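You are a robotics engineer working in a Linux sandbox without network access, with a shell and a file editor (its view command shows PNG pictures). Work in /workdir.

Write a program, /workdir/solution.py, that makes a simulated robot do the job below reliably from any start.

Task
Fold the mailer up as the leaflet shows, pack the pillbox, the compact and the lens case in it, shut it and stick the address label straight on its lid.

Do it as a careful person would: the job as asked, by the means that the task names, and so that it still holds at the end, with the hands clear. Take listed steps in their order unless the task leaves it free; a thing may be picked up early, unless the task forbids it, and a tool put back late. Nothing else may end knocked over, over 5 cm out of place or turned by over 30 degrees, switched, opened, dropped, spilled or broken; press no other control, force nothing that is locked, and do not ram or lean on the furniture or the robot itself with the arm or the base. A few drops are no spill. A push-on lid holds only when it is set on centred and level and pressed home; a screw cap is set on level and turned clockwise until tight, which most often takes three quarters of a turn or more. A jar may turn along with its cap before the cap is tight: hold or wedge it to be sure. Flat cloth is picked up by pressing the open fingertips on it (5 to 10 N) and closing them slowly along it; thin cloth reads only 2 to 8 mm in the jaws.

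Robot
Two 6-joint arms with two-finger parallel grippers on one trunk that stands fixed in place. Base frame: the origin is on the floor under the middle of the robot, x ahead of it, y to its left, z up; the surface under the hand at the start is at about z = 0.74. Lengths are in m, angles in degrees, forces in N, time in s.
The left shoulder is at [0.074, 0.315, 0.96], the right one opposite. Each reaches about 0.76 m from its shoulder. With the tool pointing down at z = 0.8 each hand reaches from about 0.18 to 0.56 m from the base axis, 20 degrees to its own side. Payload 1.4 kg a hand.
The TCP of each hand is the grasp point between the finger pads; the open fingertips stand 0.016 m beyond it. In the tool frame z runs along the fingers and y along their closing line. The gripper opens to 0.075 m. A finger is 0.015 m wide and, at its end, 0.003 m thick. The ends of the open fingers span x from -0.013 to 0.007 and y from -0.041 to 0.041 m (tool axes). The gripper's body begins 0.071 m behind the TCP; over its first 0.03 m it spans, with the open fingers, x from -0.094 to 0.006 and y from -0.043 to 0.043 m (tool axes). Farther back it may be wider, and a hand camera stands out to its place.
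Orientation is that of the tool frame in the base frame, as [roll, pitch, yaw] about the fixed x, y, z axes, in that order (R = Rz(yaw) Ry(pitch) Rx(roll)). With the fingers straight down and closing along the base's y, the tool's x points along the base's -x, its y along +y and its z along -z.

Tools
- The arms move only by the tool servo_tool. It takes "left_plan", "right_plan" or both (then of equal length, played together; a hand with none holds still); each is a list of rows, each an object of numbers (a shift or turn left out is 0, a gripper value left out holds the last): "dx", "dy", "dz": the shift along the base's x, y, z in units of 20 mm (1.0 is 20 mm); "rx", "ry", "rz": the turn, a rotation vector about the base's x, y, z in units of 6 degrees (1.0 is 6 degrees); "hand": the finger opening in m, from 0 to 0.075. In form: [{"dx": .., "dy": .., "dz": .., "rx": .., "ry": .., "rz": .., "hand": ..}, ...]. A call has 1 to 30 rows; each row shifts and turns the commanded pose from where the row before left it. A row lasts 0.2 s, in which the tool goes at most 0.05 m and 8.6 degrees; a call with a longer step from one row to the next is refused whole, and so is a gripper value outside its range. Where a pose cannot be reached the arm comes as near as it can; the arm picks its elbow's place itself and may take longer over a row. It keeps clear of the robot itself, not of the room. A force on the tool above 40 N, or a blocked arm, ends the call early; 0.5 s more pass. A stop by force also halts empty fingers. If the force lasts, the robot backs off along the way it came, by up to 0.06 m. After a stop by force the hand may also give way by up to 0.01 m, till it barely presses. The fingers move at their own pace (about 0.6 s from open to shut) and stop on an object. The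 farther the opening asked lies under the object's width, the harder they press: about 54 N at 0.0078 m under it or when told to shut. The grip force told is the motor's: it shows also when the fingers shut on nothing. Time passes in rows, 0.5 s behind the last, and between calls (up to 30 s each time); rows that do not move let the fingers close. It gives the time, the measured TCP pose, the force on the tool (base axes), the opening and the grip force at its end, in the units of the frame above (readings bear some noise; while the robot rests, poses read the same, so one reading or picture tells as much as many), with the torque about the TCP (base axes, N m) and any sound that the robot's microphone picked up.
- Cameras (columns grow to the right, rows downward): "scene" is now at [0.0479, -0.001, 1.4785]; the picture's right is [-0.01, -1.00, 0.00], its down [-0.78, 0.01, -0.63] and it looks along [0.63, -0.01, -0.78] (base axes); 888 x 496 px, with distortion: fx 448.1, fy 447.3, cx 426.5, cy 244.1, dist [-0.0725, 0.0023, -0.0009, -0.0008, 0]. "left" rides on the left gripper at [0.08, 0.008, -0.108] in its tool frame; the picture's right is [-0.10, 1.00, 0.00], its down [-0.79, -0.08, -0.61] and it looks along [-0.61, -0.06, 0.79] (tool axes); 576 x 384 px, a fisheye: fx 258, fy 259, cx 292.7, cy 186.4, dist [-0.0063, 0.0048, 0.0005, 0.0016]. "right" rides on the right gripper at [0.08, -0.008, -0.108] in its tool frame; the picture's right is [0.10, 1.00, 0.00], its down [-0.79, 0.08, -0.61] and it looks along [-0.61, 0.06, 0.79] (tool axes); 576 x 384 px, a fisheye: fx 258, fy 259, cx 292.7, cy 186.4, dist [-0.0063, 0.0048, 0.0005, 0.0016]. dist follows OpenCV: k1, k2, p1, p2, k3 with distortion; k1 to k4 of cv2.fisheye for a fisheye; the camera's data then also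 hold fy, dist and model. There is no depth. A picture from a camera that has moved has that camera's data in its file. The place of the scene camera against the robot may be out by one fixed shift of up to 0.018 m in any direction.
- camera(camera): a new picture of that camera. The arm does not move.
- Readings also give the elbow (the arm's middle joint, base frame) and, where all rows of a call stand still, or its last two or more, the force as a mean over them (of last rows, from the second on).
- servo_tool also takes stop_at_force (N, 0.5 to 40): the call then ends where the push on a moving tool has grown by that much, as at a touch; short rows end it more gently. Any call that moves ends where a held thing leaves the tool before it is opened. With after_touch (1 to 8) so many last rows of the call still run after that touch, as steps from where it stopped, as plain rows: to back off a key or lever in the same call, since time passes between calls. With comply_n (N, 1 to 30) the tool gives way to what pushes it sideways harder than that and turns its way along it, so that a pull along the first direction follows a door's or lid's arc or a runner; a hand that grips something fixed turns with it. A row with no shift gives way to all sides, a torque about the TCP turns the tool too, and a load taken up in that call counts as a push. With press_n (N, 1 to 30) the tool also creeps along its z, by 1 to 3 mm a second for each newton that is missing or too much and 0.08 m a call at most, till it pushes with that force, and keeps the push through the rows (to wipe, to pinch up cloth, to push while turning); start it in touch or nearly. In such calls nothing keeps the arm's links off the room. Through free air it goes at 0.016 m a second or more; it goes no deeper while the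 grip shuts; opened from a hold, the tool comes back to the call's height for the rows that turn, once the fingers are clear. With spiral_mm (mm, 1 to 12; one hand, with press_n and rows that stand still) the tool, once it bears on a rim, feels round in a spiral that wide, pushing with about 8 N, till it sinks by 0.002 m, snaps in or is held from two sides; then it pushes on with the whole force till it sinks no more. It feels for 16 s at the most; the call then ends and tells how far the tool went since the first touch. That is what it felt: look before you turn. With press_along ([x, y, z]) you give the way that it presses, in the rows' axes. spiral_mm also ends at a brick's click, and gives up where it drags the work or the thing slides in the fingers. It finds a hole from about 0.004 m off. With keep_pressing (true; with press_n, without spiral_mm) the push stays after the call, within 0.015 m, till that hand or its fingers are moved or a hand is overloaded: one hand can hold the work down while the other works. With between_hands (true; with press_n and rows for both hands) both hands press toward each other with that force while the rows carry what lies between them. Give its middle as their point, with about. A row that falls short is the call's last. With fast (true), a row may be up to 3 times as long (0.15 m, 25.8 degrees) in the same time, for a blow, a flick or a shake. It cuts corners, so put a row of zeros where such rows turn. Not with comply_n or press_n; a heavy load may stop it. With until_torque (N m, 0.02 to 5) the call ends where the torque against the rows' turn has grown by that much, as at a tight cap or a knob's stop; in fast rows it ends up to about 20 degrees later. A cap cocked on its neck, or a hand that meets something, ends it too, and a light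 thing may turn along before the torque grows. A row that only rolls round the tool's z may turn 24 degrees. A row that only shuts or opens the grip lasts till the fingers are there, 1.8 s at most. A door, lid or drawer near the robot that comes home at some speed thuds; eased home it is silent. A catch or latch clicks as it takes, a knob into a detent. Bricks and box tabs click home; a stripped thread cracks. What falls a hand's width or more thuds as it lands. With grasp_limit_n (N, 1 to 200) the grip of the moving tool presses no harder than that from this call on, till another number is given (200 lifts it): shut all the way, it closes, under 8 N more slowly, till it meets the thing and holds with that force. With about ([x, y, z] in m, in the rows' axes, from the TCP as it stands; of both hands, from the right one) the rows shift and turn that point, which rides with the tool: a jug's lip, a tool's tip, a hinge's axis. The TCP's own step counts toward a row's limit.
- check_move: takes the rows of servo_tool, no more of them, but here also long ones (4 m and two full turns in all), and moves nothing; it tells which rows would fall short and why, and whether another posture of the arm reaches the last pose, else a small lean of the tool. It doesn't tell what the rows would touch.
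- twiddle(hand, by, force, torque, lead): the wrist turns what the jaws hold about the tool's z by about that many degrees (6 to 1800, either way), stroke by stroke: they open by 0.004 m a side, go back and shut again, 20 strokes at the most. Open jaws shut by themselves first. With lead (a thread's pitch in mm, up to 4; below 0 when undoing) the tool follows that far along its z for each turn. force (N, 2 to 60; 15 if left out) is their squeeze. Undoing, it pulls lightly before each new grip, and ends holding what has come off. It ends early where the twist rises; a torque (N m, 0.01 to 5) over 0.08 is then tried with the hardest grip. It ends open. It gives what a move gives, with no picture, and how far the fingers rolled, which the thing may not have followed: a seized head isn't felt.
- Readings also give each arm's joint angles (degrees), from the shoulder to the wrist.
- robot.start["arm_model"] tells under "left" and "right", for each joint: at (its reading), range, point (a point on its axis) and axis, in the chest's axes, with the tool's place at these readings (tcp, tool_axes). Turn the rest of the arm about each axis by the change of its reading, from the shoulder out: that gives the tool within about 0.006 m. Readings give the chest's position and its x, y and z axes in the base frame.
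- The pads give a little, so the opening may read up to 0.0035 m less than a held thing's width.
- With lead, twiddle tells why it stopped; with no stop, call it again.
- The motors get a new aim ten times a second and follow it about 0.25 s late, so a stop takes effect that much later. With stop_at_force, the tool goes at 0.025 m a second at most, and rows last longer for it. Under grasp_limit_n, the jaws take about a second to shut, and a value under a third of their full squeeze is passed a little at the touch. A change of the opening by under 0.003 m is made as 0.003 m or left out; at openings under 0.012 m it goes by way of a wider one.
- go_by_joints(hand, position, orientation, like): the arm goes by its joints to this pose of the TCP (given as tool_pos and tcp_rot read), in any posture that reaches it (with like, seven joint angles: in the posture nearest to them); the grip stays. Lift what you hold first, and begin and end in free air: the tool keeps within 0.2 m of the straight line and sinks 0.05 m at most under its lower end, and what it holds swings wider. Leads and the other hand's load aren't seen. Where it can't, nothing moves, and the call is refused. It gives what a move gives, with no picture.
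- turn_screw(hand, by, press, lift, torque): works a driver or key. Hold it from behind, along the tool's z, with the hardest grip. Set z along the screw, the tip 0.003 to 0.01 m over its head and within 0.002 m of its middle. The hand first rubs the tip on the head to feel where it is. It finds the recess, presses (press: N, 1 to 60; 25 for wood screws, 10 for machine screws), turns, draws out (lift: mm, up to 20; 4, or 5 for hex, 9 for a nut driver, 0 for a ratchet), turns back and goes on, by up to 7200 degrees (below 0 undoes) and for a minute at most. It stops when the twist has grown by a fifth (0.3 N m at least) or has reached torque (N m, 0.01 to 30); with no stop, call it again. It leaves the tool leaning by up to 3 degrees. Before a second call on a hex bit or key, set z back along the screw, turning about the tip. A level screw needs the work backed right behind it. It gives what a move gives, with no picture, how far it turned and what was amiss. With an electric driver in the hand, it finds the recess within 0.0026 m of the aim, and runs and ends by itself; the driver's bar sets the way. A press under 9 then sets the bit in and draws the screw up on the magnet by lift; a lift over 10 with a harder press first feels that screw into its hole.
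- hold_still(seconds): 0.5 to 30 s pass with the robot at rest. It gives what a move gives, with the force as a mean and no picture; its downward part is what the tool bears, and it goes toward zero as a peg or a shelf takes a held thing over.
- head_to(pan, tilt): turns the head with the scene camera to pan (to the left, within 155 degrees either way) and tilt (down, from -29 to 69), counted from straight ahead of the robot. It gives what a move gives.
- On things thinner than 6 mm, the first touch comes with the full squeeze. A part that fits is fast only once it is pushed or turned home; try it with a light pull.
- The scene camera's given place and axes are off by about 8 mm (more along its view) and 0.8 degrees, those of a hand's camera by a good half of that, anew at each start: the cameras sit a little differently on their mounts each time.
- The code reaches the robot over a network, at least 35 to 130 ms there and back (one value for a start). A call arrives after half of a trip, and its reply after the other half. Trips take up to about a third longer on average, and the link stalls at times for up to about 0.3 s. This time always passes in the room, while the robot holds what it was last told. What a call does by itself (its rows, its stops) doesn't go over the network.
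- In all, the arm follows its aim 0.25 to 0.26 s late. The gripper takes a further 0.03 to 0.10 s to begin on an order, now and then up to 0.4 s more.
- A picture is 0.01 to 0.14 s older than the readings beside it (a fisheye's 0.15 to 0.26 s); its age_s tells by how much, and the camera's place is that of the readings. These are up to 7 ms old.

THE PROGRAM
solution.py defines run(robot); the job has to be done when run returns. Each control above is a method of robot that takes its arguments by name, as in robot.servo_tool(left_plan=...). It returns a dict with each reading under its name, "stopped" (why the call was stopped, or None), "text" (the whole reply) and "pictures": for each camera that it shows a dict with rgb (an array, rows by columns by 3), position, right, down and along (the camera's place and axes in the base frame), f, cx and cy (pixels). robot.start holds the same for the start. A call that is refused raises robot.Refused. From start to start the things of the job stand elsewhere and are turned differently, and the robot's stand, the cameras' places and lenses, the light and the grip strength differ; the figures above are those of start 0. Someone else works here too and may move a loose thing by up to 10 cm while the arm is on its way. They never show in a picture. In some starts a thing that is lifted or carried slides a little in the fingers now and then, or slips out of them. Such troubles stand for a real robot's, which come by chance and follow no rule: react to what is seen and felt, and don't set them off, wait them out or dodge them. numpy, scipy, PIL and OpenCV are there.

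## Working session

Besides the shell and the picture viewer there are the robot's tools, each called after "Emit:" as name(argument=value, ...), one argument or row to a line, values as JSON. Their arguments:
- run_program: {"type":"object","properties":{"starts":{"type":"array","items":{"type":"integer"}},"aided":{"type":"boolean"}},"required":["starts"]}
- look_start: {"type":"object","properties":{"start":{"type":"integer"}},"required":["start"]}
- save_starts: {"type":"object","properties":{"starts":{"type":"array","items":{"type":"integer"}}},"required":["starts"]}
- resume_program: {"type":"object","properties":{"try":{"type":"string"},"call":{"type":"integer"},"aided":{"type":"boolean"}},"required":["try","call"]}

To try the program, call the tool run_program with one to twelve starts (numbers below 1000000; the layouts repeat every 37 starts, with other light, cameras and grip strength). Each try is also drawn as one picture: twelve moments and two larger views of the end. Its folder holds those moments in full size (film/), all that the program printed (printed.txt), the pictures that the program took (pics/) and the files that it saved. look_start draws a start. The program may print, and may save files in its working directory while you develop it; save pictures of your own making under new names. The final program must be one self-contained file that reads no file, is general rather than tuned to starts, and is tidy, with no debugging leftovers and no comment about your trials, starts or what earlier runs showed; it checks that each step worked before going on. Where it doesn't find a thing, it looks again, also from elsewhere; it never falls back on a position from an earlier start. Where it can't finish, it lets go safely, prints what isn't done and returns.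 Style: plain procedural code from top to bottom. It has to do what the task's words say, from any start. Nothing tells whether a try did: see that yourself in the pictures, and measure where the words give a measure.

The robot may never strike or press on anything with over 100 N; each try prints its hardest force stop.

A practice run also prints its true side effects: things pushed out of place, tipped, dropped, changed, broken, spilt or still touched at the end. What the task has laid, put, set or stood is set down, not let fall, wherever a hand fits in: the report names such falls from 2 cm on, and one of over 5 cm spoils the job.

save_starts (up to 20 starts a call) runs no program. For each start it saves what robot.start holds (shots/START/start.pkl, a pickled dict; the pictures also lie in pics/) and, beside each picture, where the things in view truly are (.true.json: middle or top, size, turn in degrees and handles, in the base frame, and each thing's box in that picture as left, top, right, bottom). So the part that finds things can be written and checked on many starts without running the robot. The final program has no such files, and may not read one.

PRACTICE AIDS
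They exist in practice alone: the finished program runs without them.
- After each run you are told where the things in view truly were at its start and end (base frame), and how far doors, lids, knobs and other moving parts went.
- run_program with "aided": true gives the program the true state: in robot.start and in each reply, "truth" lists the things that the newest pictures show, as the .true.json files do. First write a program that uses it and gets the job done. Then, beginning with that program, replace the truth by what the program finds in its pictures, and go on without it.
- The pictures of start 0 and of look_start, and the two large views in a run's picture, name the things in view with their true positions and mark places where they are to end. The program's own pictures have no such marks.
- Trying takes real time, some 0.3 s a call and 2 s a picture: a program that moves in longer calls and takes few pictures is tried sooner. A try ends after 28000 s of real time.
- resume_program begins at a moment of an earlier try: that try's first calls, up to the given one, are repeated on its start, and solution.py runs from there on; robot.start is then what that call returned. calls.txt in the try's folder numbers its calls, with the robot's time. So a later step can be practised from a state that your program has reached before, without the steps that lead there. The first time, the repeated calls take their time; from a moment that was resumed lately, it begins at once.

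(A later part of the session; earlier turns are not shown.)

Emit:
run_program(
  starts=[111,114,115,116,117,122,149,150,155,156,157,158],
  aided=true,
)

```text
start 111: the program ran to its end; ended at 1274 s after 776 calls; force stops 1, the hardest at 40 N; side effects: none; picture: runs/104_start111/film.png
truly, at the start (base frame, m): mailer middle [0.463, 0.016, 0.741], turned -89.0 degrees; pillbox middle [0.403, 0.433, 0.759], turned 62.0 degrees; mailer inside top [0.467, 0.016, 0.743], turned -89.0 degrees; compact middle [0.474, 0.395, 0.758], turned 62.0 degrees; lens case middle [0.544, 0.357, 0.758], turned 62.0 degrees; address label middle [0.436, -0.342, 0.815], turned -82.0 degrees; label feeder middle [0.474, -0.336, 0.777], turned -82.0 degrees; mailer right inner wall middle [0.466, -0.173, 0.741], turned to 0.0 degrees (shut 90.0, open 0.0); mailer right wall top middle [0.465, -0.139, 0.741], turned to 0.0 degrees (shut 90.0, open 0.0); mailer right front ear middle [0.378, -0.095, 0.741], turned to -0.0 degrees (shut 90.0, open 0.0); lost property board middle [0.478, 0.392, 0.745], turned 62.0 degrees; mailer right outer wall middle [0.465, -0.104, 0.741], turned to -0.0 degrees (shut 90.0, open 0.0)
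truly, at the end (base frame, m): address label middle [0.441, 0.002, 0.806], turned -95.0 degrees; label feeder middle [0.474, -0.336, 0.777], turned -82.0 degrees; lost property board middle [0.478, 0.392, 0.745], turned 62.0 degrees; mailer left wall top middle [0.448, 0.101, 0.805], turned to 86.8 degrees (shut 90.0, open 0.0); mailer left outer wall middle [0.448, 0.105, 0.773], turned to 89.6 degrees (shut 90.0, open 0.0); mailer left inner wall middle [0.448, 0.098, 0.774], turned to 92.5 degrees (shut 90.0, open 0.0); mailer left lid wing middle [0.448, 0.092, 0.78], turned to 93.9 degrees (shut 90.0, open 0.0); mailer right wall top middle [0.438, -0.069, 0.805], turned to 87.0 degrees (shut 90.0, open 0.0)
truly, parts that move: mailer right inner wall turns from 90 (shut) to 0 (open) degrees: 0 at the start, -0.1 to 131 on the way, 92.4 at the end; mailer right wall top turns from 90 (shut) to 0 (open) degrees: 0 at the start, -0.2 to 89.3 on the way, 87 at the end; mailer right front ear turns from 90 (shut) to 0 (open) degrees: -0 at the start, -76.3 to 171.5 on the way, 89.5 at the end; mailer right outer wall turns from 90 (shut) to 0 (open) degrees: -0 at the start, -1.8 to 90.4 on the way, 89.6 at the end; mailer left inner wall turns from 90 (shut) to 0 (open) degrees: 0 at the start, 0 to 133.4 on the way, 92.5 at the end; mailer left wall top turns from 90 (shut) to 0 (open) degrees: 0 at the start, -0.1 to 88 on the way, 86.8 at the end; mailer left front ear turns from 90 (shut) to 0 (open) degrees: -0 at the start, -76.3 to 165.4 on the way, 89.5 at the end; mailer left outer wall turns from 90 (shut) to 0 (open) degrees: -0 at the start, -2.4 to 90.5 on the way, 89.6 at the end
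The mailer is packed, shut and labelled.

start 114: the program ran to its end; ended at 1344 s after 830 calls; force stops 0; side effects: none; picture: runs/104_start114/film.png
truly, at the start (base frame, m): mailer middle [0.438, 0.052, 0.741], turned -97.0 degrees; pillbox middle [0.439, 0.349, 0.759], turned 78.0 degrees; mailer inside top [0.442, 0.051, 0.743], turned -97.0 degrees; compact middle [0.518, 0.333, 0.758], turned 78.0 degrees; lens case middle [0.596, 0.316, 0.758], turned 78.0 degrees; address label middle [0.429, -0.335, 0.815], turned -115.0 degrees; mailer right front ear middle [0.339, -0.047, 0.741], turned to -0.0 degrees (shut 90.0, open 0.0); mailer front wall middle [0.351, 0.062, 0.741], turned to 0.0 degrees (shut 90.0, open 0.0); mailer right outer wall middle [0.424, -0.067, 0.741], turned to -0.0 degrees (shut 90.0, open 0.0); mailer right wall top middle [0.42, -0.102, 0.741], turned to 0.0 degrees (shut 90.0, open 0.0); mailer right inner wall middle [0.416, -0.136, 0.741], turned to 0.0 degrees (shut 90.0, open 0.0); mailer left front ear middle [0.365, 0.171, 0.741], turned to -0.0 degrees (shut 90.0, open 0.0); mailer right back ear middle [0.511, -0.068, 0.741], turned to 0.0 degrees (shut 90.0, open 0.0); mailer back wall middle [0.525, 0.041, 0.741], turned to -0.0 degrees (shut 90.0, open 0.0); mailer left outer wall middle [0.452, 0.171, 0.741], turned to -0.0 degrees (shut 90.0, open 0.0); mailer left wall top middle [0.456, 0.205, 0.741], turned to 0.0 degrees (shut 90.0, open 0.0)
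truly, at the end (base frame, m): address label middle [0.423, 0.006, 0.806], turned -90.0 degrees; label feeder middle [0.464, -0.35, 0.777], turned -115.0 degrees; lost property board middle [0.523, 0.332, 0.745], turned 78.0 degrees; mailer left wall top middle [0.422, 0.109, 0.805], turned to 89.0 degrees (shut 90.0, open 0.0); mailer right wall top middle [0.421, -0.062, 0.805], turned to 85.8 degrees (shut 90.0, open 0.0); mailer left outer wall middle [0.422, 0.112, 0.773], turned to 89.6 degrees (shut 90.0, open 0.0); mailer left lid wing middle [0.422, 0.099, 0.781], turned to 94.5 degrees (shut 90.0, open 0.0); mailer left inner wall middle [0.422, 0.105, 0.774], turned to 90.3 degrees (shut 90.0, open 0.0); mailer right outer wall middle [0.421, -0.065, 0.773], turned to 89.6 degrees (shut 90.0, open 0.0); mailer right lid wing middle [0.421, -0.054, 0.781], turned to 89.5 degrees (shut 90.0, open 0.0); mailer right inner wall middle [0.421, -0.058, 0.774], turned to 93.5 degrees (shut 90.0, open 0.0)
truly, parts that move: mailer right front ear turns from 90 (shut) to 0 (open) degrees: -0 at the start, -74.4 to 166.8 on the way, 89.5 at the end; mailer front wall turns from 90 (shut) to 0 (open) degrees: 0 at the start, -40.8 to 159.9 on the way, 89.4 at the end; mailer right outer wall turns from 90 (shut) to 0 (open) degrees: -0 at the start, -1.8 to 90.4 on the way, 89.6 at the end; mailer right wall top turns from 90 (shut) to 0 (open) degrees: 0 at the start, 0 to 88.3 on the way, 85.8 at the end; mailer right inner wall turns from 90 (shut) to 0 (open) degrees: 0 at the start, -0.2 to 132.1 on the way, 93.5 at the end; mailer left front ear turns from 90 (shut) to 0 (open) degrees: -0 at the start, -74.4 to 171.2 on the way, 89.5 at the end; mailer right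 back ear turns from 90 (shut) to 0 (open) degrees: 0 at the start, -0.1 to 162.3 on the way, 89.5 at the end; mailer back wall turns from 90 (shut) to 0 (open) degrees: -0 at the start, -0.2 to 115.8 on the way, 90.9 at the end
The mailer is packed, shut and labelled.

start 115: the program ran to its end; ended at 1371 s after 806 calls; force stops 0; side effects: none; picture: runs/104_start115/film.png
truly, at the start (base frame, m): mailer middle [0.459, -0.221, 0.741], turned -63.0 degrees; pillbox middle [0.509, 0.158, 0.759], turned 139.0 degrees; mailer inside top [0.463, -0.219, 0.743], turned -63.0 degrees; compact middle [0.561, 0.219, 0.758], turned 139.0 degrees; lens case middle [0.614, 0.279, 0.758], turned 139.0 degrees; address label middle [0.47, -0.498, 0.815], turned -108.0 degrees; mailer right front ear middle [0.433, -0.358, 0.741], turned to -0.0 degrees (shut 90.0, open 0.0); label feeder middle [0.506, -0.51, 0.777], turned -108.0 degrees; mailer front wall middle [0.382, -0.261, 0.741], turned to 0.0 degrees (shut 90.0, open 0.0); mailer right outer wall middle [0.515, -0.327, 0.741], turned to -0.0 degrees (shut 90.0, open 0.0); mailer right wall top middle [0.531, -0.358, 0.741], turned to 0.0 degrees (shut 90.0, open 0.0); mailer right inner wall middle [0.547, -0.389, 0.741], turned to 0.0 degrees (shut 90.0, open 0.0); mailer left front ear middle [0.332, -0.163, 0.741], turned to -0.0 degrees (shut 90.0, open 0.0); lost property board middle [0.565, 0.222, 0.745], turned 139.0 degrees
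truly, at the end (base frame, m): address label middle [0.429, -0.082, 0.805], turned -92.0 degrees; label feeder middle [0.506, -0.51, 0.777], turned -108.0 degrees; mailer right wall top middle [0.43, -0.15, 0.805], turned to 85.9 degrees (shut 90.0, open 0.0); mailer right outer wall middle [0.43, -0.154, 0.773], turned to 89.6 degrees (shut 90.0, open 0.0); mailer right lid wing middle [0.431, -0.141, 0.78], turned to 93.2 degrees (shut 90.0, open 0.0); mailer right inner wall middle [0.43, -0.147, 0.774], turned to 93.5 degrees (shut 90.0, open 0.0); mailer lid middle [0.433, -0.065, 0.803], turned to 90.5 degrees (shut 90.0, open 0.0); mailer tuck flap middle [0.379, -0.064, 0.774], turned to 89.1 degrees (shut 90.0, open 0.0); mailer front wall middle [0.376, -0.064, 0.773], turned to 89.4 degrees (shut 90.0, open 0.0)
truly, parts that move: mailer right front ear turns from 90 (shut) to 0 (open) degrees: -0 at the start, -76.3 to 167.1 on the way, 89.5 at the end; mailer front wall turns from 90 (shut) to 0 (open) degrees: 0 at the start, -44.3 to 160.5 on the way, 89.4 at the end; mailer right outer wall turns from 90 (shut) to 0 (open) degrees: -0 at the start, -2.3 to 90.4 on the way, 89.6 at the end; mailer right wall top turns from 90 (shut) to 0 (open) degrees: 0 at the start, -0.1 to 88.5 on the way, 85.9 at the end; mailer right inner wall turns from 90 (shut) to 0 (open) degrees: 0 at the start, -0.1 to 136.4 on the way, 93.5 at the end; mailer left front ear turns from 90 (shut) to 0 (open) degrees: -0 at the start, -76.3 to 164.1 on the way, 89.5 at the end; mailer left outer wall turns from 90 (shut) to 0 (open) degrees: -0 at the start, -2.2 to 90.5 on the way, 89.6 at the end; mailer right back ear turns from 90 (shut) to 0 (open) degrees: 0 at the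 start, 0 to 163.4 on the way, 89.5 at the end
The mailer is packed, shut and labelled.

start 116: the program ran to its end; ended at 1263 s after 767 calls; force stops 0; side effects: none; picture: runs/104_start116/film.png
truly, at the start (base frame, m): mailer middle [0.413, -0.009, 0.741], turned -66.0 degrees; pillbox middle [0.539, 0.242, 0.759], turned -146.0 degrees; mailer inside top [0.417, -0.008, 0.743], turned -66.0 degrees; compact middle [0.494, 0.308, 0.758], turned -146.0 degrees; lens case middle [0.45, 0.375, 0.758], turned -146.0 degrees; address label middle [0.376, -0.458, 0.815], turned -82.0 degrees; label feeder middle [0.414, -0.452, 0.777], turned -82.0 degrees; lost property board middle [0.492, 0.312, 0.745], turned -146.0 degrees; mailer right inner wall middle [0.489, -0.183, 0.741], turned to 0.0 degrees (shut 90.0, open 0.0); mailer right front ear middle [0.378, -0.145, 0.741], turned to -0.0 degrees (shut 90.0, open 0.0); mailer right wall top middle [0.475, -0.151, 0.741], turned to 0.0 degrees (shut 90.0, open 0.0); mailer left inner wall middle [0.338, 0.164, 0.741], turned to 0.0 degrees (shut 90.0, open 0.0); mailer right outer wall middle [0.461, -0.119, 0.741], turned to -0.0 degrees (shut 90.0, open 0.0); mailer left wall top middle [0.351, 0.133, 0.741], turned to 0.0 degrees (shut 90.0, open 0.0)
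truly, at the end (base frame, m): address label middle [0.424, -0.032, 0.805], turned -87.0 degrees; label feeder middle [0.414, -0.452, 0.777], turned -82.0 degrees; lost property board middle [0.492, 0.312, 0.745], turned -146.0 degrees; mailer right wall top middle [0.427, -0.096, 0.805], turned to 86.0 degrees (shut 90.0, open 0.0); mailer right outer wall middle [0.428, -0.099, 0.773], turned to 89.6 degrees (shut 90.0, open 0.0); mailer right inner wall middle [0.427, -0.092, 0.774], turned to 93.3 degrees (shut 90.0, open 0.0); mailer right lid wing middle [0.427, -0.086, 0.78], turned to 94.1 degrees (shut 90.0, open 0.0); mailer left wall top middle [0.413, 0.074, 0.805], turned to 86.3 degrees (shut 90.0, open 0.0)
truly, parts that move: mailer right inner wall turns from 90 (shut) to 0 (open) degrees: 0 at the start, 0 to 132.1 on the way, 93.3 at the end; mailer right front ear turns from 90 (shut) to 0 (open) degrees: -0 at the start, -76.4 to 165.8 on the way, 89.5 at the end; mailer right wall top turns from 90 (shut) to 0 (open) degrees: 0 at the start, -0.1 to 88.3 on the way, 86 at the end; mailer left inner wall turns from 90 (shut) to 0 (open) degrees: 0 at the start, 0 to 138.1 on the way, 93 at the end; mailer right outer wall turns from 90 (shut) to 0 (open) degrees: -0 at the start, -1.8 to 90.5 on the way, 89.6 at the end; mailer left wall top turns from 90 (shut) to 0 (open) degrees: 0 at the start, -0.1 to 87.3 on the way, 86.3 at the end; mailer left outer wall turns from 90 (shut) to 0 (open) degrees: -0 at the start, -1.7 to 90.5 on the way, 89.6 at the end; mailer left back ear turns from 90 (shut) to 0 (open) degrees: 0 at the start, 0 to 162.9 on the way, 90.1 at the end
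The mailer is packed, shut and labelled.

start 117: the program ran to its end; ended at 1288 s after 807 calls; force stops 1, the hardest at 40 N; side effects: none; picture: runs/104_start117/film.png
truly, at the start (base frame, m): mailer middle [0.439, 0.063, 0.741], turned -96.0 degrees; pillbox middle [0.456, 0.541, 0.759], turned -14.0 degrees; mailer inside top [0.443, 0.063, 0.743], turned -96.0 degrees; compact middle [0.438, 0.464, 0.758], turned -14.0 degrees; lens case middle [0.419, 0.386, 0.758], turned -14.0 degrees; address label middle [0.539, -0.284, 0.815], turned -123.0 degrees; mailer right front ear middle [0.341, -0.037, 0.741], turned to -0.0 degrees (shut 90.0, open 0.0); mailer front wall middle [0.352, 0.072, 0.741], turned to -0.0 degrees (shut 90.0, open 0.0); mailer right outer wall middle [0.426, -0.056, 0.741], turned to -0.0 degrees (shut 90.0, open 0.0); mailer right wall top middle [0.423, -0.091, 0.741], turned to 0.0 degrees (shut 90.0, open 0.0); mailer left front ear middle [0.365, 0.182, 0.741], turned to -0.0 degrees (shut 90.0, open 0.0); mailer right inner wall middle [0.419, -0.125, 0.741], turned to 0.0 degrees (shut 90.0, open 0.0); mailer left outer wall middle [0.452, 0.182, 0.741], turned to -0.0 degrees (shut 90.0, open 0.0); mailer right back ear middle [0.514, -0.056, 0.741], turned to 0.0 degrees (shut 90.0, open 0.0); mailer back wall middle [0.527, 0.054, 0.741], turned to -0.0 degrees (shut 90.0, open 0.0); mailer left wall top middle [0.456, 0.217, 0.741], turned to 0.0 degrees (shut 90.0, open 0.0)
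truly, at the end (base frame, m): address label middle [0.427, 0.05, 0.805], turned -90.0 degrees; lost property board middle [0.436, 0.459, 0.745], turned -14.0 degrees; mailer left wall top middle [0.425, 0.15, 0.805], turned to 87.1 degrees (shut 90.0, open 0.0); mailer left outer wall middle [0.425, 0.154, 0.773], turned to 89.6 degrees (shut 90.0, open 0.0); mailer left inner wall middle [0.425, 0.147, 0.774], turned to 92.2 degrees (shut 90.0, open 0.0); label feeder middle [0.571, -0.305, 0.777], turned -123.0 degrees; mailer lid middle [0.427, 0.065, 0.803], turned to 90.2 degrees (shut 90.0, open 0.0); mailer tuck flap middle [0.372, 0.064, 0.774], turned to 89.4 degrees (shut 90.0, open 0.0); mailer front wall middle [0.369, 0.064, 0.773], turned to 89.4 degrees (shut 90.0, open 0.0)
truly, parts that move: mailer right front ear turns from 90 (shut) to 0 (open) degrees: -0 at the start, -77.4 to 162.1 on the way, 89.5 at the end; mailer front wall turns from 90 (shut) to 0 (open) degrees: -0 at the start, -41.3 to 160.8 on the way, 89.4 at the end; mailer right outer wall turns from 90 (shut) to 0 (open) degrees: -0 at the start, -1.9 to 90.4 on the way, 89.6 at the end; mailer right wall top turns from 90 (shut) to 0 (open) degrees: 0 at the start, -0.5 to 86.9 on the way, 84.5 at the end; mailer left front ear turns from 90 (shut) to 0 (open) degrees: -0 at the start, -77.4 to 165.5 on the way, 89.5 at the end; mailer right inner wall turns from 90 (shut) to 0 (open) degrees: 0 at the start, 0 to 132.2 on the way, 94.8 at the end; mailer left outer wall turns from 90 (shut) to 0 (open) degrees: -0 at the start, -1.9 to 90.5 on the way, 89.6 at the end; mailer right back ear turns from 90 (shut) to 0 (open) degrees: 0 at the start, -0.1 to 164.2 on the way,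 89.5 at the end
The mailer is packed, shut and labelled.

start 122: the program ran to its end; ended at 1336 s after 803 calls; force stops 0; side effects: none; picture: runs/104_start122/film.png
truly, at the start (base frame, m): mailer middle [0.475, -0.061, 0.741], turned -106.0 degrees; pillbox middle [0.504, 0.367, 0.759], turned 117.0 degrees; mailer inside top [0.479, -0.062, 0.743], turned -106.0 degrees; compact middle [0.575, 0.403, 0.758], turned 117.0 degrees; lens case middle [0.646, 0.439, 0.758], turned 117.0 degrees; address label middle [0.546, -0.36, 0.815], turned -78.0 degrees; mailer right inner wall middle [0.425, -0.243, 0.741], turned to 0.0 degrees (shut 90.0, open 0.0); mailer right wall top middle [0.434, -0.21, 0.741], turned to 0.0 degrees (shut 90.0, open 0.0); label feeder middle [0.583, -0.352, 0.777], turned -78.0 degrees; mailer right front ear middle [0.362, -0.144, 0.741], turned to -0.0 degrees (shut 90.0, open 0.0); mailer right outer wall middle [0.443, -0.176, 0.741], turned to -0.0 degrees (shut 90.0, open 0.0); lost property board middle [0.58, 0.405, 0.745], turned 117.0 degrees; mailer right back ear middle [0.529, -0.19, 0.741], turned to 0.0 degrees (shut 90.0, open 0.0); mailer right lid wing middle [0.617, -0.204, 0.741], turned to 0.0 degrees (shut 90.0, open 0.0)
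truly, at the end (base frame, m): address label middle [0.422, -0.026, 0.809], turned -94.0 degrees; label feeder middle [0.583, -0.352, 0.777], turned -78.0 degrees; mailer right wall top middle [0.416, -0.092, 0.805], turned to 85.8 degrees (shut 90.0, open 0.0); lost property board middle [0.58, 0.405, 0.745], turned 117.0 degrees; mailer left wall top middle [0.426, 0.078, 0.805], turned to 87.1 degrees (shut 90.0, open 0.0); mailer right outer wall middle [0.416, -0.095, 0.773], turned to 89.6 degrees (shut 90.0, open 0.0); mailer right lid wing middle [0.416, -0.082, 0.784], turned to 94.4 degrees (shut 90.0, open 0.0); mailer right inner wall middle [0.416, -0.088, 0.774], turned to 93.6 degrees (shut 90.0, open 0.0); mailer left outer wall middle [0.426, 0.081, 0.773], turned to 89.6 degrees (shut 90.0, open 0.0); mailer left lid wing middle [0.425, 0.069, 0.784], turned to 92.3 degrees (shut 90.0, open 0.0); mailer left inner wall middle [0.426, 0.074, 0.774], turned to 92.3 degrees (shut 90.0, open 0.0)
truly, parts that move: mailer right inner wall turns from 90 (shut) to 0 (open) degrees: 0 at the start, -0.1 to 129.5 on the way, 93.6 at the end; mailer right wall top turns from 90 (shut) to 0 (open) degrees: 0 at the start, -0.2 to 88.1 on the way, 85.8 at the end; mailer right front ear turns from 90 (shut) to 0 (open) degrees: -0 at the start, -74.5 to 169.5 on the way, 89.5 at the end; mailer right outer wall turns from 90 (shut) to 0 (open) degrees: -0 at the start, -1.3 to 90.4 on the way, 89.6 at the end; mailer right back ear turns from 90 (shut) to 0 (open) degrees: 0 at the start, -0.1 to 160.8 on the way, 89.5 at the end; mailer right lid wing turns from 90 (shut) to 0 (open) degrees: 0 at the start, 0 to 167.3 on the way, 94.4 at the end; mailer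 left front ear turns from 90 (shut) to 0 (open) degrees: -0 at the start, -74.5 to 165.9 on the way, 89.5 at the end; mailer front wall turns from 90 (shut) to 0 (open) degrees: 0 at the start, -38.4 to 160 on the way, 89.4 at the end
The mailer is packed, shut and labelled.

start 149: the program ran to its end; ended at 1375 s after 831 calls; force stops 0; side effects: none; picture: runs/104_start149/film.png
truly, at the start (base frame, m): mailer middle [0.467, -0.1, 0.741], turned -35.0 degrees; pillbox middle [0.566, 0.264, 0.759], turned -82.0 degrees; mailer inside top [0.47, -0.097, 0.743], turned -35.0 degrees; compact middle [0.486, 0.253, 0.758], turned -82.0 degrees; lens case middle [0.407, 0.241, 0.758], turned -82.0 degrees; address label middle [0.466, -0.494, 0.815], turned -92.0 degrees; lost property board middle [0.481, 0.252, 0.745], turned -82.0 degrees; mailer left lid wing middle [0.484, 0.101, 0.741], turned to 0.0 degrees (shut 90.0, open 0.0); mailer left back ear middle [0.426, 0.033, 0.741], turned to 0.0 degrees (shut 90.0, open 0.0); mailer left inner wall middle [0.312, 0.007, 0.741], turned to 0.0 degrees (shut 90.0, open 0.0); mailer left wall top middle [0.34, -0.012, 0.741], turned to 0.0 degrees (shut 90.0, open 0.0); mailer left outer wall middle [0.369, -0.032, 0.741], turned to -0.0 degrees (shut 90.0, open 0.0); mailer lid middle [0.566, 0.043, 0.741], turned to -0.0 degrees (shut 90.0, open 0.0); label feeder middle [0.504, -0.495, 0.777], turned -92.0 degrees; mailer back wall middle [0.517, -0.028, 0.741], turned to -0.0 degrees (shut 90.0, open 0.0); mailer tuck flap middle [0.613, 0.111, 0.741], turned to -0.0 degrees (shut 90.0, open 0.0)
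truly, at the end (base frame, m): address label middle [0.406, -0.086, 0.804], turned -96.0 degrees; label feeder middle [0.504, -0.495, 0.777], turned -92.0 degrees; mailer right wall top middle [0.4, -0.147, 0.805], turned to 85.8 degrees (shut 90.0, open 0.0); mailer right outer wall middle [0.399, -0.15, 0.773], turned to 89.6 degrees (shut 90.0, open 0.0); mailer right inner wall middle [0.4, -0.143, 0.774], turned to 93.5 degrees (shut 90.0, open 0.0); mailer right lid wing middle [0.402, -0.136, 0.779], turned to 95.4 degrees (shut 90.0, open 0.0); lost property board middle [0.481, 0.252, 0.745], turned -82.0 degrees; mailer lid middle [0.41, -0.062, 0.802], turned to 91.5 degrees (shut 90.0, open 0.0); mailer front wall middle [0.353, -0.055, 0.773], turned to 89.4 degrees (shut 90.0, open 0.0)
truly, parts that move: mailer left lid wing turns from 90 (shut) to 0 (open) degrees: 0 at the start, 0 to 163.6 on the way, 91.8 at the end; mailer left back ear turns from 90 (shut) to 0 (open) degrees: 0 at the start, 0 to 158.1 on the way, 90.4 at the end; mailer left inner wall turns from 90 (shut) to 0 (open) degrees: 0 at the start, 0 to 136.2 on the way, 92.4 at the end; mailer left wall top turns from 90 (shut) to 0 (open) degrees: 0 at the start, -0.1 to 88.1 on the way, 86.9 at the end; mailer left outer wall turns from 90 (shut) to 0 (open) degrees: -0 at the start, -2.6 to 90.5 on the way, 89.6 at the end; mailer lid turns from 90 (shut) to 0 (open) degrees: -0 at the start, -1.4 to 91.5 on the way, 91.5 at the end; mailer back wall turns from 90 (shut) to 0 (open) degrees: -0 at the start, -0.2 to 138.9 on the way, 90.9 at the end; mailer tuck flap turns from 90 (shut) to 0 (open) degrees: -0 at the start, -0.3 to 128.9 on the way, 88.1 at the end
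The mailer is packed, shut and labelled.

start 150: the program ran to its end; ended at 1545 s after 932 calls; force stops 0; side effects: none; picture: runs/104_start150/film.png
truly, at the start (base frame, m): mailer middle [0.443, 0.011, 0.741], turned -142.0 degrees; pillbox middle [0.622, 0.494, 0.759], turned 12.0 degrees; mailer inside top [0.445, 0.008, 0.743], turned -142.0 degrees; compact middle [0.638, 0.416, 0.758], turned 12.0 degrees; lens case middle [0.654, 0.337, 0.758], turned 12.0 degrees; address label middle [0.476, -0.362, 0.815], turned -75.0 degrees; label feeder middle [0.513, -0.352, 0.777], turned -75.0 degrees; mailer right lid wing middle [0.472, -0.188, 0.741], turned to 0.0 degrees (shut 90.0, open 0.0); mailer right inner wall middle [0.294, -0.106, 0.741], turned to 0.0 degrees (shut 90.0, open 0.0); mailer right back ear middle [0.41, -0.125, 0.741], turned to 0.0 degrees (shut 90.0, open 0.0); mailer right wall top middle [0.321, -0.084, 0.741], turned to 0.0 degrees (shut 90.0, open 0.0); mailer right outer wall middle [0.349, -0.063, 0.741], turned to -0.0 degrees (shut 90.0, open 0.0); mailer tuck flap middle [0.602, -0.191, 0.741], turned to -0.0 degrees (shut 90.0, open 0.0); mailer lid middle [0.551, -0.126, 0.741], turned to -0.0 degrees (shut 90.0, open 0.0)
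truly, at the end (base frame, m): address label middle [0.511, -0.353, 0.815], turned -81.0 degrees; label feeder middle [0.513, -0.352, 0.777], turned -75.0 degrees; mailer left wall top middle [0.439, 0.097, 0.805], turned to 87.4 degrees (shut 90.0, open 0.0); mailer left outer wall middle [0.439, 0.1, 0.773], turned to 89.6 degrees (shut 90.0, open 0.0); mailer left inner wall middle [0.439, 0.093, 0.774], turned to 91.9 degrees (shut 90.0, open 0.0); mailer right wall top middle [0.438, -0.073, 0.805], turned to 87.5 degrees (shut 90.0, open 0.0)
truly, parts that move: mailer right lid wing turns from 90 (shut) to 0 (open) degrees: 0 at the start, -0.4 to 163.9 on the way, 92.5 at the end; mailer right inner wall turns from 90 (shut) to 0 (open) degrees: 0 at the start, -0.1 to 132.4 on the way, 91.8 at the end; mailer right back ear turns from 90 (shut) to 0 (open) degrees: 0 at the start, -0.1 to 160.8 on the way, 89.5 at the end; mailer right wall top turns from 90 (shut) to 0 (open) degrees: 0 at the start, -0.1 to 90.5 on the way, 87.5 at the end; mailer right outer wall turns from 90 (shut) to 0 (open) degrees: -0 at the start, -2 to 90.4 on the way, 89.6 at the end; mailer tuck flap turns from 90 (shut) to 0 (open) degrees: -0 at the start, -0 to 117.2 on the way, 88.1 at the end; mailer lid turns from 90 (shut) to 0 (open) degrees: -0 at the start, -2.1 to 91.5 on the way, 91.5 at the end; mailer left front ear turns from 90 (shut) to 0 (open) degrees: -0 at the start, -75.9 to 164.9 on the way, 89.5 at the end
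Stopped at sticking the label on: the label was missed.
Not done: sticking the label on.

start 155: the program ran to its end; ended at 1299 s after 780 calls; force stops 0; side effects: none; picture: runs/104_start155/film.png
truly, at the start (base frame, m): mailer middle [0.45, -0.112, 0.741], turned -117.0 degrees; pillbox middle [0.629, 0.223, 0.759], turned -167.0 degrees; mailer inside top [0.454, -0.114, 0.743], turned -117.0 degrees; compact middle [0.611, 0.301, 0.758], turned -167.0 degrees; lens case middle [0.593, 0.379, 0.758], turned -167.0 degrees; address label middle [0.465, -0.418, 0.815], turned -115.0 degrees; mailer right inner wall middle [0.363, -0.28, 0.741], turned to 0.0 degrees (shut 90.0, open 0.0); label feeder middle [0.499, -0.434, 0.777], turned -115.0 degrees; mailer right wall top middle [0.379, -0.249, 0.741], turned to 0.0 degrees (shut 90.0, open 0.0); mailer left front ear middle [0.423, 0.026, 0.741], turned to -0.0 degrees (shut 90.0, open 0.0); mailer right outer wall middle [0.395, -0.219, 0.741], turned to -0.0 degrees (shut 90.0, open 0.0); mailer right front ear middle [0.323, -0.17, 0.741], turned to -0.0 degrees (shut 90.0, open 0.0); mailer right back ear middle [0.477, -0.249, 0.741], turned to 0.0 degrees (shut 90.0, open 0.0); mailer front wall middle [0.372, -0.072, 0.741], turned to 0.0 degrees (shut 90.0, open 0.0); mailer left inner wall middle [0.537, 0.056, 0.741], turned to 0.0 degrees (shut 90.0, open 0.0); mailer left wall top middle [0.521, 0.026, 0.741], turned to 0.0 degrees (shut 90.0, open 0.0)
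truly, at the end (base frame, m): address label middle [0.431, -0.033, 0.805], turned -92.0 degrees; label feeder middle [0.499, -0.434, 0.777], turned -115.0 degrees; mailer right wall top middle [0.43, -0.103, 0.805], turned to 87.6 degrees (shut 90.0, open 0.0); mailer left wall top middle [0.432, 0.067, 0.805], turned to 86.2 degrees (shut 90.0, open 0.0); mailer right outer wall middle [0.43, -0.107, 0.773], turned to 89.6 degrees (shut 90.0, open 0.0); mailer right inner wall middle [0.43, -0.099, 0.774], turned to 91.7 degrees (shut 90.0, open 0.0); mailer right lid wing middle [0.431, -0.094, 0.78], turned to 93.5 degrees (shut 90.0, open 0.0); lost property board middle [0.61, 0.306, 0.745], turned -167.0 degrees; mailer left outer wall middle [0.432, 0.07, 0.773], turned to 89.6 degrees (shut 90.0, open 0.0)
truly, parts that move: mailer right inner wall turns from 90 (shut) to 0 (open) degrees: 0 at the start, 0 to 135.4 on the way, 91.7 at the end; mailer right wall top turns from 90 (shut) to 0 (open) degrees: 0 at the start, -0.5 to 90.3 on the way, 87.6 at the end; mailer left front ear turns from 90 (shut) to 0 (open) degrees: -0 at the start, -77.3 to 164.5 on the way, 89.5 at the end; mailer right outer wall turns from 90 (shut) to 0 (open) degrees: -0 at the start, -2.1 to 90.5 on the way, 89.6 at the end; mailer right front ear turns from 90 (shut) to 0 (open) degrees: -0 at the start, -77.3 to 172 on the way, 89.5 at the end; mailer right back ear turns from 90 (shut) to 0 (open) degrees: 0 at the start, 0 to 159.1 on the way, 89.5 at the end; mailer front wall turns from 90 (shut) to 0 (open) degrees: 0 at the start, -40.3 to 160.8 on the way, 89.4 at the end; mailer left inner wall turns from 90 (shut) to 0 (open) degrees: 0 at the start, -0.2 to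 136.5 on the way, 93.2 at the end
The mailer is packed, shut and labelled.

start 156: the program ran to its end; ended at 1346 s after 811 calls; force stops 0; side effects: none; picture: runs/104_start156/film.png
truly, at the start (base frame, m): mailer middle [0.451, 0.025, 0.741], turned -104.0 degrees; pillbox middle [0.613, 0.478, 0.759], turned 16.0 degrees; mailer inside top [0.455, 0.024, 0.743], turned -104.0 degrees; compact middle [0.635, 0.401, 0.758], turned 16.0 degrees; lens case middle [0.657, 0.324, 0.758], turned 16.0 degrees; address label middle [0.535, -0.304, 0.815], turned -102.0 degrees; mailer right inner wall middle [0.404, -0.159, 0.741], turned to 0.0 degrees (shut 90.0, open 0.0); label feeder middle [0.572, -0.312, 0.777], turned -102.0 degrees; mailer right wall top middle [0.413, -0.125, 0.741], turned to 0.0 degrees (shut 90.0, open 0.0); mailer right outer wall middle [0.421, -0.092, 0.741], turned to -0.0 degrees (shut 90.0, open 0.0); mailer right front ear middle [0.34, -0.061, 0.741], turned to -0.0 degrees (shut 90.0, open 0.0); mailer right back ear middle [0.508, -0.103, 0.741], turned to 0.0 degrees (shut 90.0, open 0.0)
truly, at the end (base frame, m): address label middle [0.421, 0.035, 0.804], turned -90.0 degrees; mailer left wall top middle [0.419, 0.137, 0.805], turned to 86.5 degrees (shut 90.0, open 0.0); label feeder middle [0.572, -0.312, 0.777], turned -102.0 degrees; mailer left outer wall middle [0.419, 0.141, 0.773], turned to 89.6 degrees (shut 90.0, open 0.0); mailer left inner wall middle [0.419, 0.134, 0.774], turned to 92.8 degrees (shut 90.0, open 0.0); mailer left lid wing middle [0.42, 0.127, 0.779], turned to 95.5 degrees (shut 90.0, open 0.0); mailer lid middle [0.42, 0.052, 0.803], turned to 91.1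 degrees (shut 90.0, open 0.0); mailer right wall top middle [0.42, -0.033, 0.805], turned to 85.9 degrees (shut 90.0, open 0.0)
truly, parts that move: mailer right inner wall turns from 90 (shut) to 0 (open) degrees: 0 at the start, 0 to 126.9 on the way, 93.4 at the end; mailer right wall top turns from 90 (shut) to 0 (open) degrees: 0 at the start, -0.2 to 88.6 on the way, 85.9 at the end; mailer right outer wall turns from 90 (shut) to 0 (open) degrees: -0 at the start, -2.7 to 90.4 on the way, 89.6 at the end; mailer right front ear turns from 90 (shut) to 0 (open) degrees: -0 at the start, -75.4 to 172 on the way, 89.5 at the end; mailer right back ear turns from 90 (shut) to 0 (open) degrees: 0 at the start, -0.1 to 157 on the way, 89.5 at the end; mailer left front ear turns from 90 (shut) to 0 (open) degrees: -0 at the start, -75.4 to 165.9 on the way, 89.5 at the end; mailer left inner wall turns from 90 (shut) to 0 (open) degrees: 0 at the start, -0.1 to 137.4 on the way, 92.8 at the end; mailer left wall top turns from 90 (shut) to 0 (open) degrees: 0 at the start, -0.1 to 87.6 on the way, 86.5 at the end
The mailer is packed, shut and labelled.

start 157: the program ran to its end; ended at 1401 s after 859 calls; force stops 0; side effects: none; picture: runs/104_start157/film.png
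truly, at the start (base frame, m): mailer middle [0.4, -0.105, 0.741], turned -96.0 degrees; pillbox middle [0.618, 0.364, 0.759], turned -34.0 degrees; mailer inside top [0.404, -0.106, 0.743], turned -96.0 degrees; compact middle [0.574, 0.298, 0.758], turned -34.0 degrees; lens case middle [0.529, 0.231, 0.758], turned -34.0 degrees; address label middle [0.395, -0.475, 0.815], turned -82.0 degrees; mailer right outer wall middle [0.387, -0.225, 0.741], turned to -0.0 degrees (shut 90.0, open 0.0); mailer right front ear middle [0.302, -0.205, 0.741], turned to -0.0 degrees (shut 90.0, open 0.0); mailer right wall top middle [0.383, -0.259, 0.741], turned to 0.0 degrees (shut 90.0, open 0.0); mailer front wall middle [0.313, -0.096, 0.741], turned to 0.0 degrees (shut 90.0, open 0.0); mailer right inner wall middle [0.379, -0.293, 0.741], turned to 0.0 degrees (shut 90.0, open 0.0); mailer right back ear middle [0.474, -0.224, 0.741], turned to 0.0 degrees (shut 90.0, open 0.0); mailer back wall middle [0.487, -0.115, 0.741], turned to -0.0 degrees (shut 90.0, open 0.0); mailer left front ear middle [0.325, 0.013, 0.741], turned to -0.0 degrees (shut 90.0, open 0.0); mailer left outer wall middle [0.413, 0.014, 0.741], turned to -0.0 degrees (shut 90.0, open 0.0); mailer right lid wing middle [0.563, -0.224, 0.741], turned to 0.0 degrees (shut 90.0, open 0.0)
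truly, at the end (base frame, m): address label middle [0.431, -0.06, 0.804], turned -89.0 degrees; label feeder middle [0.432, -0.47, 0.777], turned -82.0 degrees; mailer right wall top middle [0.434, -0.125, 0.805], turned to 86.1 degrees (shut 90.0, open 0.0); mailer right outer wall middle [0.434, -0.128, 0.773], turned to 89.6 degrees (shut 90.0, open 0.0); mailer right inner wall middle [0.434, -0.121, 0.774], turned to 93.2 degrees (shut 90.0, open 0.0); lost property board middle [0.571, 0.294, 0.745], turned -34.0 degrees; mailer lid middle [0.431, -0.039, 0.802], turned to 91.5 degrees (shut 90.0, open 0.0); mailer front wall middle [0.373, -0.042, 0.773], turned to 89.4 degrees (shut 90.0, open 0.0)
truly, parts that move: mailer right outer wall turns from 90 (shut) to 0 (open) degrees: -0 at the start, -2.8 to 90.4 on the way, 89.6 at the end; mailer right front ear turns from 90 (shut) to 0 (open) degrees: -0 at the start, -75.3 to 170.7 on the way, 89.5 at the end; mailer right wall top turns from 90 (shut) to 0 (open) degrees: 0 at the start, -0.1 to 88.7 on the way, 86.1 at the end; mailer front wall turns from 90 (shut) to 0 (open) degrees: 0 at the start, -41.2 to 160.2 on the way, 89.4 at the end; mailer right inner wall turns from 90 (shut) to 0 (open) degrees: 0 at the start, -0.2 to 130.9 on the way, 93.2 at the end; mailer right back ear turns from 90 (shut) to 0 (open) degrees: 0 at the start, -0.1 to 160.8 on the way, 89.5 at the end; mailer back wall turns from 90 (shut) to 0 (open) degrees: -0 at the start, -0.3 to 117.8 on the way, 90.9 at the end; mailer left front ear turns from 90 (shut) to 0 (open) degrees: -0 at the start, -75.3 to 164.9 on the way, 89.5 at the end
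The mailer is packed, shut and labelled.

start 158: the program ran to its end; ended at 1393 s after 806 calls; force stops 0; side effects: none; picture: runs/104_start158/film.png
truly, at the start (base frame, m): mailer middle [0.463, -0.09, 0.741], turned -149.0 degrees; pillbox middle [0.598, 0.348, 0.759], turned -10.0 degrees; mailer inside top [0.465, -0.093, 0.743], turned -149.0 degrees; compact middle [0.584, 0.27, 0.758], turned -10.0 degrees; lens case middle [0.569, 0.191, 0.758], turned -10.0 degrees; address label middle [0.423, -0.521, 0.815], turned -98.0 degrees; label feeder middle [0.461, -0.526, 0.777], turned -98.0 degrees; mailer right lid wing middle [0.466, -0.291, 0.741], turned to 0.0 degrees (shut 90.0, open 0.0); mailer right inner wall middle [0.3, -0.187, 0.741], turned to 0.0 degrees (shut 90.0, open 0.0); mailer right back ear middle [0.413, -0.221, 0.741], turned to 0.0 degrees (shut 90.0, open 0.0); mailer right wall top middle [0.33, -0.169, 0.741], turned to 0.0 degrees (shut 90.0, open 0.0); mailer right outer wall middle [0.36, -0.151, 0.741], turned to -0.0 degrees (shut 90.0, open 0.0); mailer lid middle [0.552, -0.24, 0.741], turned to -0.0 degrees (shut 90.0, open 0.0); mailer tuck flap middle [0.595, -0.311, 0.741], turned to -0.0 degrees (shut 90.0, open 0.0)
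truly, at the end (base frame, m): address label middle [0.433, -0.048, 0.806], turned -88.0 degrees; label feeder middle [0.461, -0.526, 0.777], turned -98.0 degrees; mailer right wall top middle [0.437, -0.117, 0.805], turned to 80.3 degrees (shut 90.0, open 0.0); mailer right outer wall middle [0.437, -0.121, 0.773], turned to 89.6 degrees (shut 90.0, open 0.0); mailer right inner wall middle [0.437, -0.114, 0.775], turned to 98.9 degrees (shut 90.0, open 0.0); mailer right lid wing middle [0.437, -0.107, 0.781], turned to 95.1 degrees (shut 90.0, open 0.0)
truly, parts that move: mailer right lid wing turns from 90 (shut) to 0 (open) degrees: 0 at the start, -0.4 to 169.4 on the way, 95.1 at the end; mailer right inner wall turns from 90 (shut) to 0 (open) degrees: 0 at the start, -0.1 to 130.5 on the way, 98.9 at the end; mailer right back ear turns from 90 (shut) to 0 (open) degrees: 0 at the start, 0 to 165.6 on the way, 89.5 at the end; mailer right wall top turns from 90 (shut) to 0 (open) degrees: 0 at the start, -0.1 to 82.3 on the way, 80.3 at the end; mailer right outer wall turns from 90 (shut) to 0 (open) degrees: -0 at the start, -1.9 to 90.4 on the way, 89.6 at the end; mailer lid turns from 90 (shut) to 0 (open) degrees: -0 at the start, -1.4 to 91.5 on the way, 89.4 at the end; mailer tuck flap turns from 90 (shut) to 0 (open) degrees: -0 at the start, -1.5 to 134.5 on the way, 88.4 at the end; mailer back wall turns from 90 (shut) to 0 (open) degrees: -0 at the start, -0 to 137.2 on the way, 91.1 at the end
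The mailer is packed, shut and labelled.
```

```bash
cd /workdir; for d in runs/104_*; do echo "== $d $(grep -h eased $d/log.txt | sed 's/.*\[\(.*\)\]$/\1/' | tr '\n' ';') $(grep 'look.*lid=' $d/log.txt | tail -1 | grep -o 'lid=.*') tuckmax $(grep -h 'swing 62' $d/log.txt | sed 's/.*\[\(.*\)\]$/\1/')"; grep -E "TROUBLE|SAID (stopped|left hand|right hand|the )|put back" $d/log.txt | grep -v "held thing" | cut -c1-150; done; sed -n '/===== sticking/,$p' runs/104_start150/log.txt | cut -c1-190 | head -40
```

```text
== runs/104_start111 89.9, 60.0, 113.6;90.5, 49.6, 124.6;89.9, 89.7, None; lid=88() tuck=98() tuckmax 60.6, 132.7, 94.0
426/761 SAID stopped in row 5 (left hand): the force on the tool passed its limit at 40 N (the readings are from after the stop); the commanded pose i
== runs/104_start114 90.4, 49.7, 123.0;89.9, 57.8, 114.9;89.7, 89.9, None; lid=88() tuck=91() tuckmax 53.9, 134.1, 94.5
552/943 TROUBLE the lens case was missed
597/1007 put back [-9.8  5.7] 6.850000000000004
== runs/104_start115 90.4, 52.4, 122.1;90.4, 53.9, 121.6;90.1, 89.5, 91.8; lid=90(90) tuck=90(89) tuckmax 56.6, 133.0, 91.8
475/867 put back [18.9 -1. ] -0.6000000000000002
== runs/104_start116 90.3, 49.1, 123.1;90.4, 49.3, 123.5;91.1, 88.5, None; lid=88() tuck=91() tuckmax 57.2, 132.2, 92.4
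== runs/104_start117 90.3, 51.1, 122.0;90.1, 54.3, 119.0;90.9, 88.7, None; lid=88(90) tuck=91(89) tuckmax 59.6, 132.2, 93.9
85/156 SAID stopped in row 2 (right hand): the force on the tool passed its limit at 40 N (the readings are from after the stop); the commanded pose i
401/699 put back [17.1 11.8] 2.400000000000001
488/841 SAID the left forearm leant on something, up to 5 N
510/872 TROUBLE the compact was moved
== runs/104_start122 90.4, 49.6, 123.2;90.3, 51.6, 121.5;86.3, 93.1, 92.3; lid=87() tuck=85() tuckmax 51.9, 137.6, 92.3
== runs/104_start149 89.9, 58.1, 115.6;90.4, 48.8, 124.0;91.5, 88.1, 91.8; lid=90(92) tuck=90() tuckmax 58.3, 128.9, 91.8
285/536 TROUBLE an ear does not stay in
540/941 TROUBLE the compact was moved
== runs/104_start150 90.2, 52.6, 120.1;90.3, 49.6, 122.8;91.5, 88.1, None; lid=88() tuck=91() tuckmax 71.2, 102.8, 94.2
558/1013 TROUBLE the lens case was moved
790/1344 TROUBLE the label was missed
823/1391 TROUBLE the label was missed
855/1436 TROUBLE the label was missed
887/1482 TROUBLE the label was missed
918/1526 TROUBLE the label was missed
== runs/104_start155 90.4, 53.9, 121.4;90.4, 52.3, 122.3;90.0, 89.6, None; lid=89() tuck=91() tuckmax 58.3, 132.0, 92.4
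== runs/104_start156 90.1, 58.9, 116.4;90.4, 48.0, 124.3;90.5, 89.1, None; lid=88(91) tuck=91() tuckmax 56.5, 132.0, 95.5
490/869 SAID the left forearm leant on something, up to 8 N
503/886 TROUBLE the compact was moved
550/954 put back [18.   4.3] -2.500000000000001
== runs/104_start157 90.3, 51.2, 121.9;90.1, 57.1, 117.3;91.5, 88.1, 93.5; lid=89(92) tuck=91() tuckmax 56.4, 130.5, 93.5
302/562 TROUBLE an ear does not stay in
560/964 TROUBLE the compact has slipped from the fingers
== runs/104_start158 89.7, 69.6, 106.9;90.3, 50.4, 122.7;91.2, 88.4, None; lid=88() tuck=91() tuckmax 59.2, 133.9, 94.9
412/773 SAID right hand out of reach, approached as far as the arm can: row 1 (row 1: the arm can't take that pose from this posture; short by 0.0 m a
771/1316 ===== sticking the label on 12:41:58
773/1317 spot label 2.44 [ 476. -359.  815.] 16 err [ 1.4 -2.7] 1
777/1323 CHECK every row is in reach
777/1323 pinch (270, -10) 45 False
778/1323 hover label 2.21 [-5. -2.  0.] -2.5 err [-3.6 -4.7] -2
787/1337   pic 165 right under |
790/1344 peeled 0.0002 1.39
790/1344 TROUBLE the label was missed
791/1344   pic 167 scene trouble |
804/1362 look 168 q 0.53 
806/1364 spot label 1.44 [ 476. -358.  815.] 16 err [-33.6 -10.7] 7
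810/1370 CHECK every row is in reach
810/1370 pinch (270, -10) 45 False
811/1370 hover label 1.41 [-2. -1.  0.] -2.5 err [-35.6 -11.7] 4
820/1384   pic 171 right under |
823/1391 peeled 0.0 1.65
823/1391 TROUBLE the label was missed
824/1391   pic 173 scene trouble |
837/1409 look 174 q 0.53 
839/1411 spot label 1.43 [ 476. -358.  815.] 16 err [-33.6 -10.7] 7
843/1417 CHECK every row is in reach
843/1417 pinch (270, -10) 45 False
844/1417 hover label 1.50 [ 0. -1.  0.] -2.5 err [-33.6 -11.7] 4
852/1430   pic 177 right under |
855/1436 peeled 0.0 1.67
855/1436 TROUBLE the label was missed
856/1436   pic 179 scene trouble |
869/1455 look 180 q 0.53 
871/1457 spot label 1.44 [ 476. -358.  815.] 16 err [-33.6 -10.7] 7
874/1462 CHECK every row is in reach
874/1462 pinch (270, -10) 45 False
875/1462 hover label 1.54 [-1. -1.  0.] -2.5 err [-34.6 -11.7] 4
884/1475   pic 183 right under |
887/1482 peeled 0.0 1.66
887/1482 TROUBLE the label was missed
888/1482   pic 185 scene trouble |
901/1500 look 186 q 0.53 
903/1502 spot label 1.44 [ 476. -358.  815.] 16 err [-33.6 -10.7] 7
906/1507 CHECK every row is in reach
906/1507 pinch (270, -10) 45 False
```

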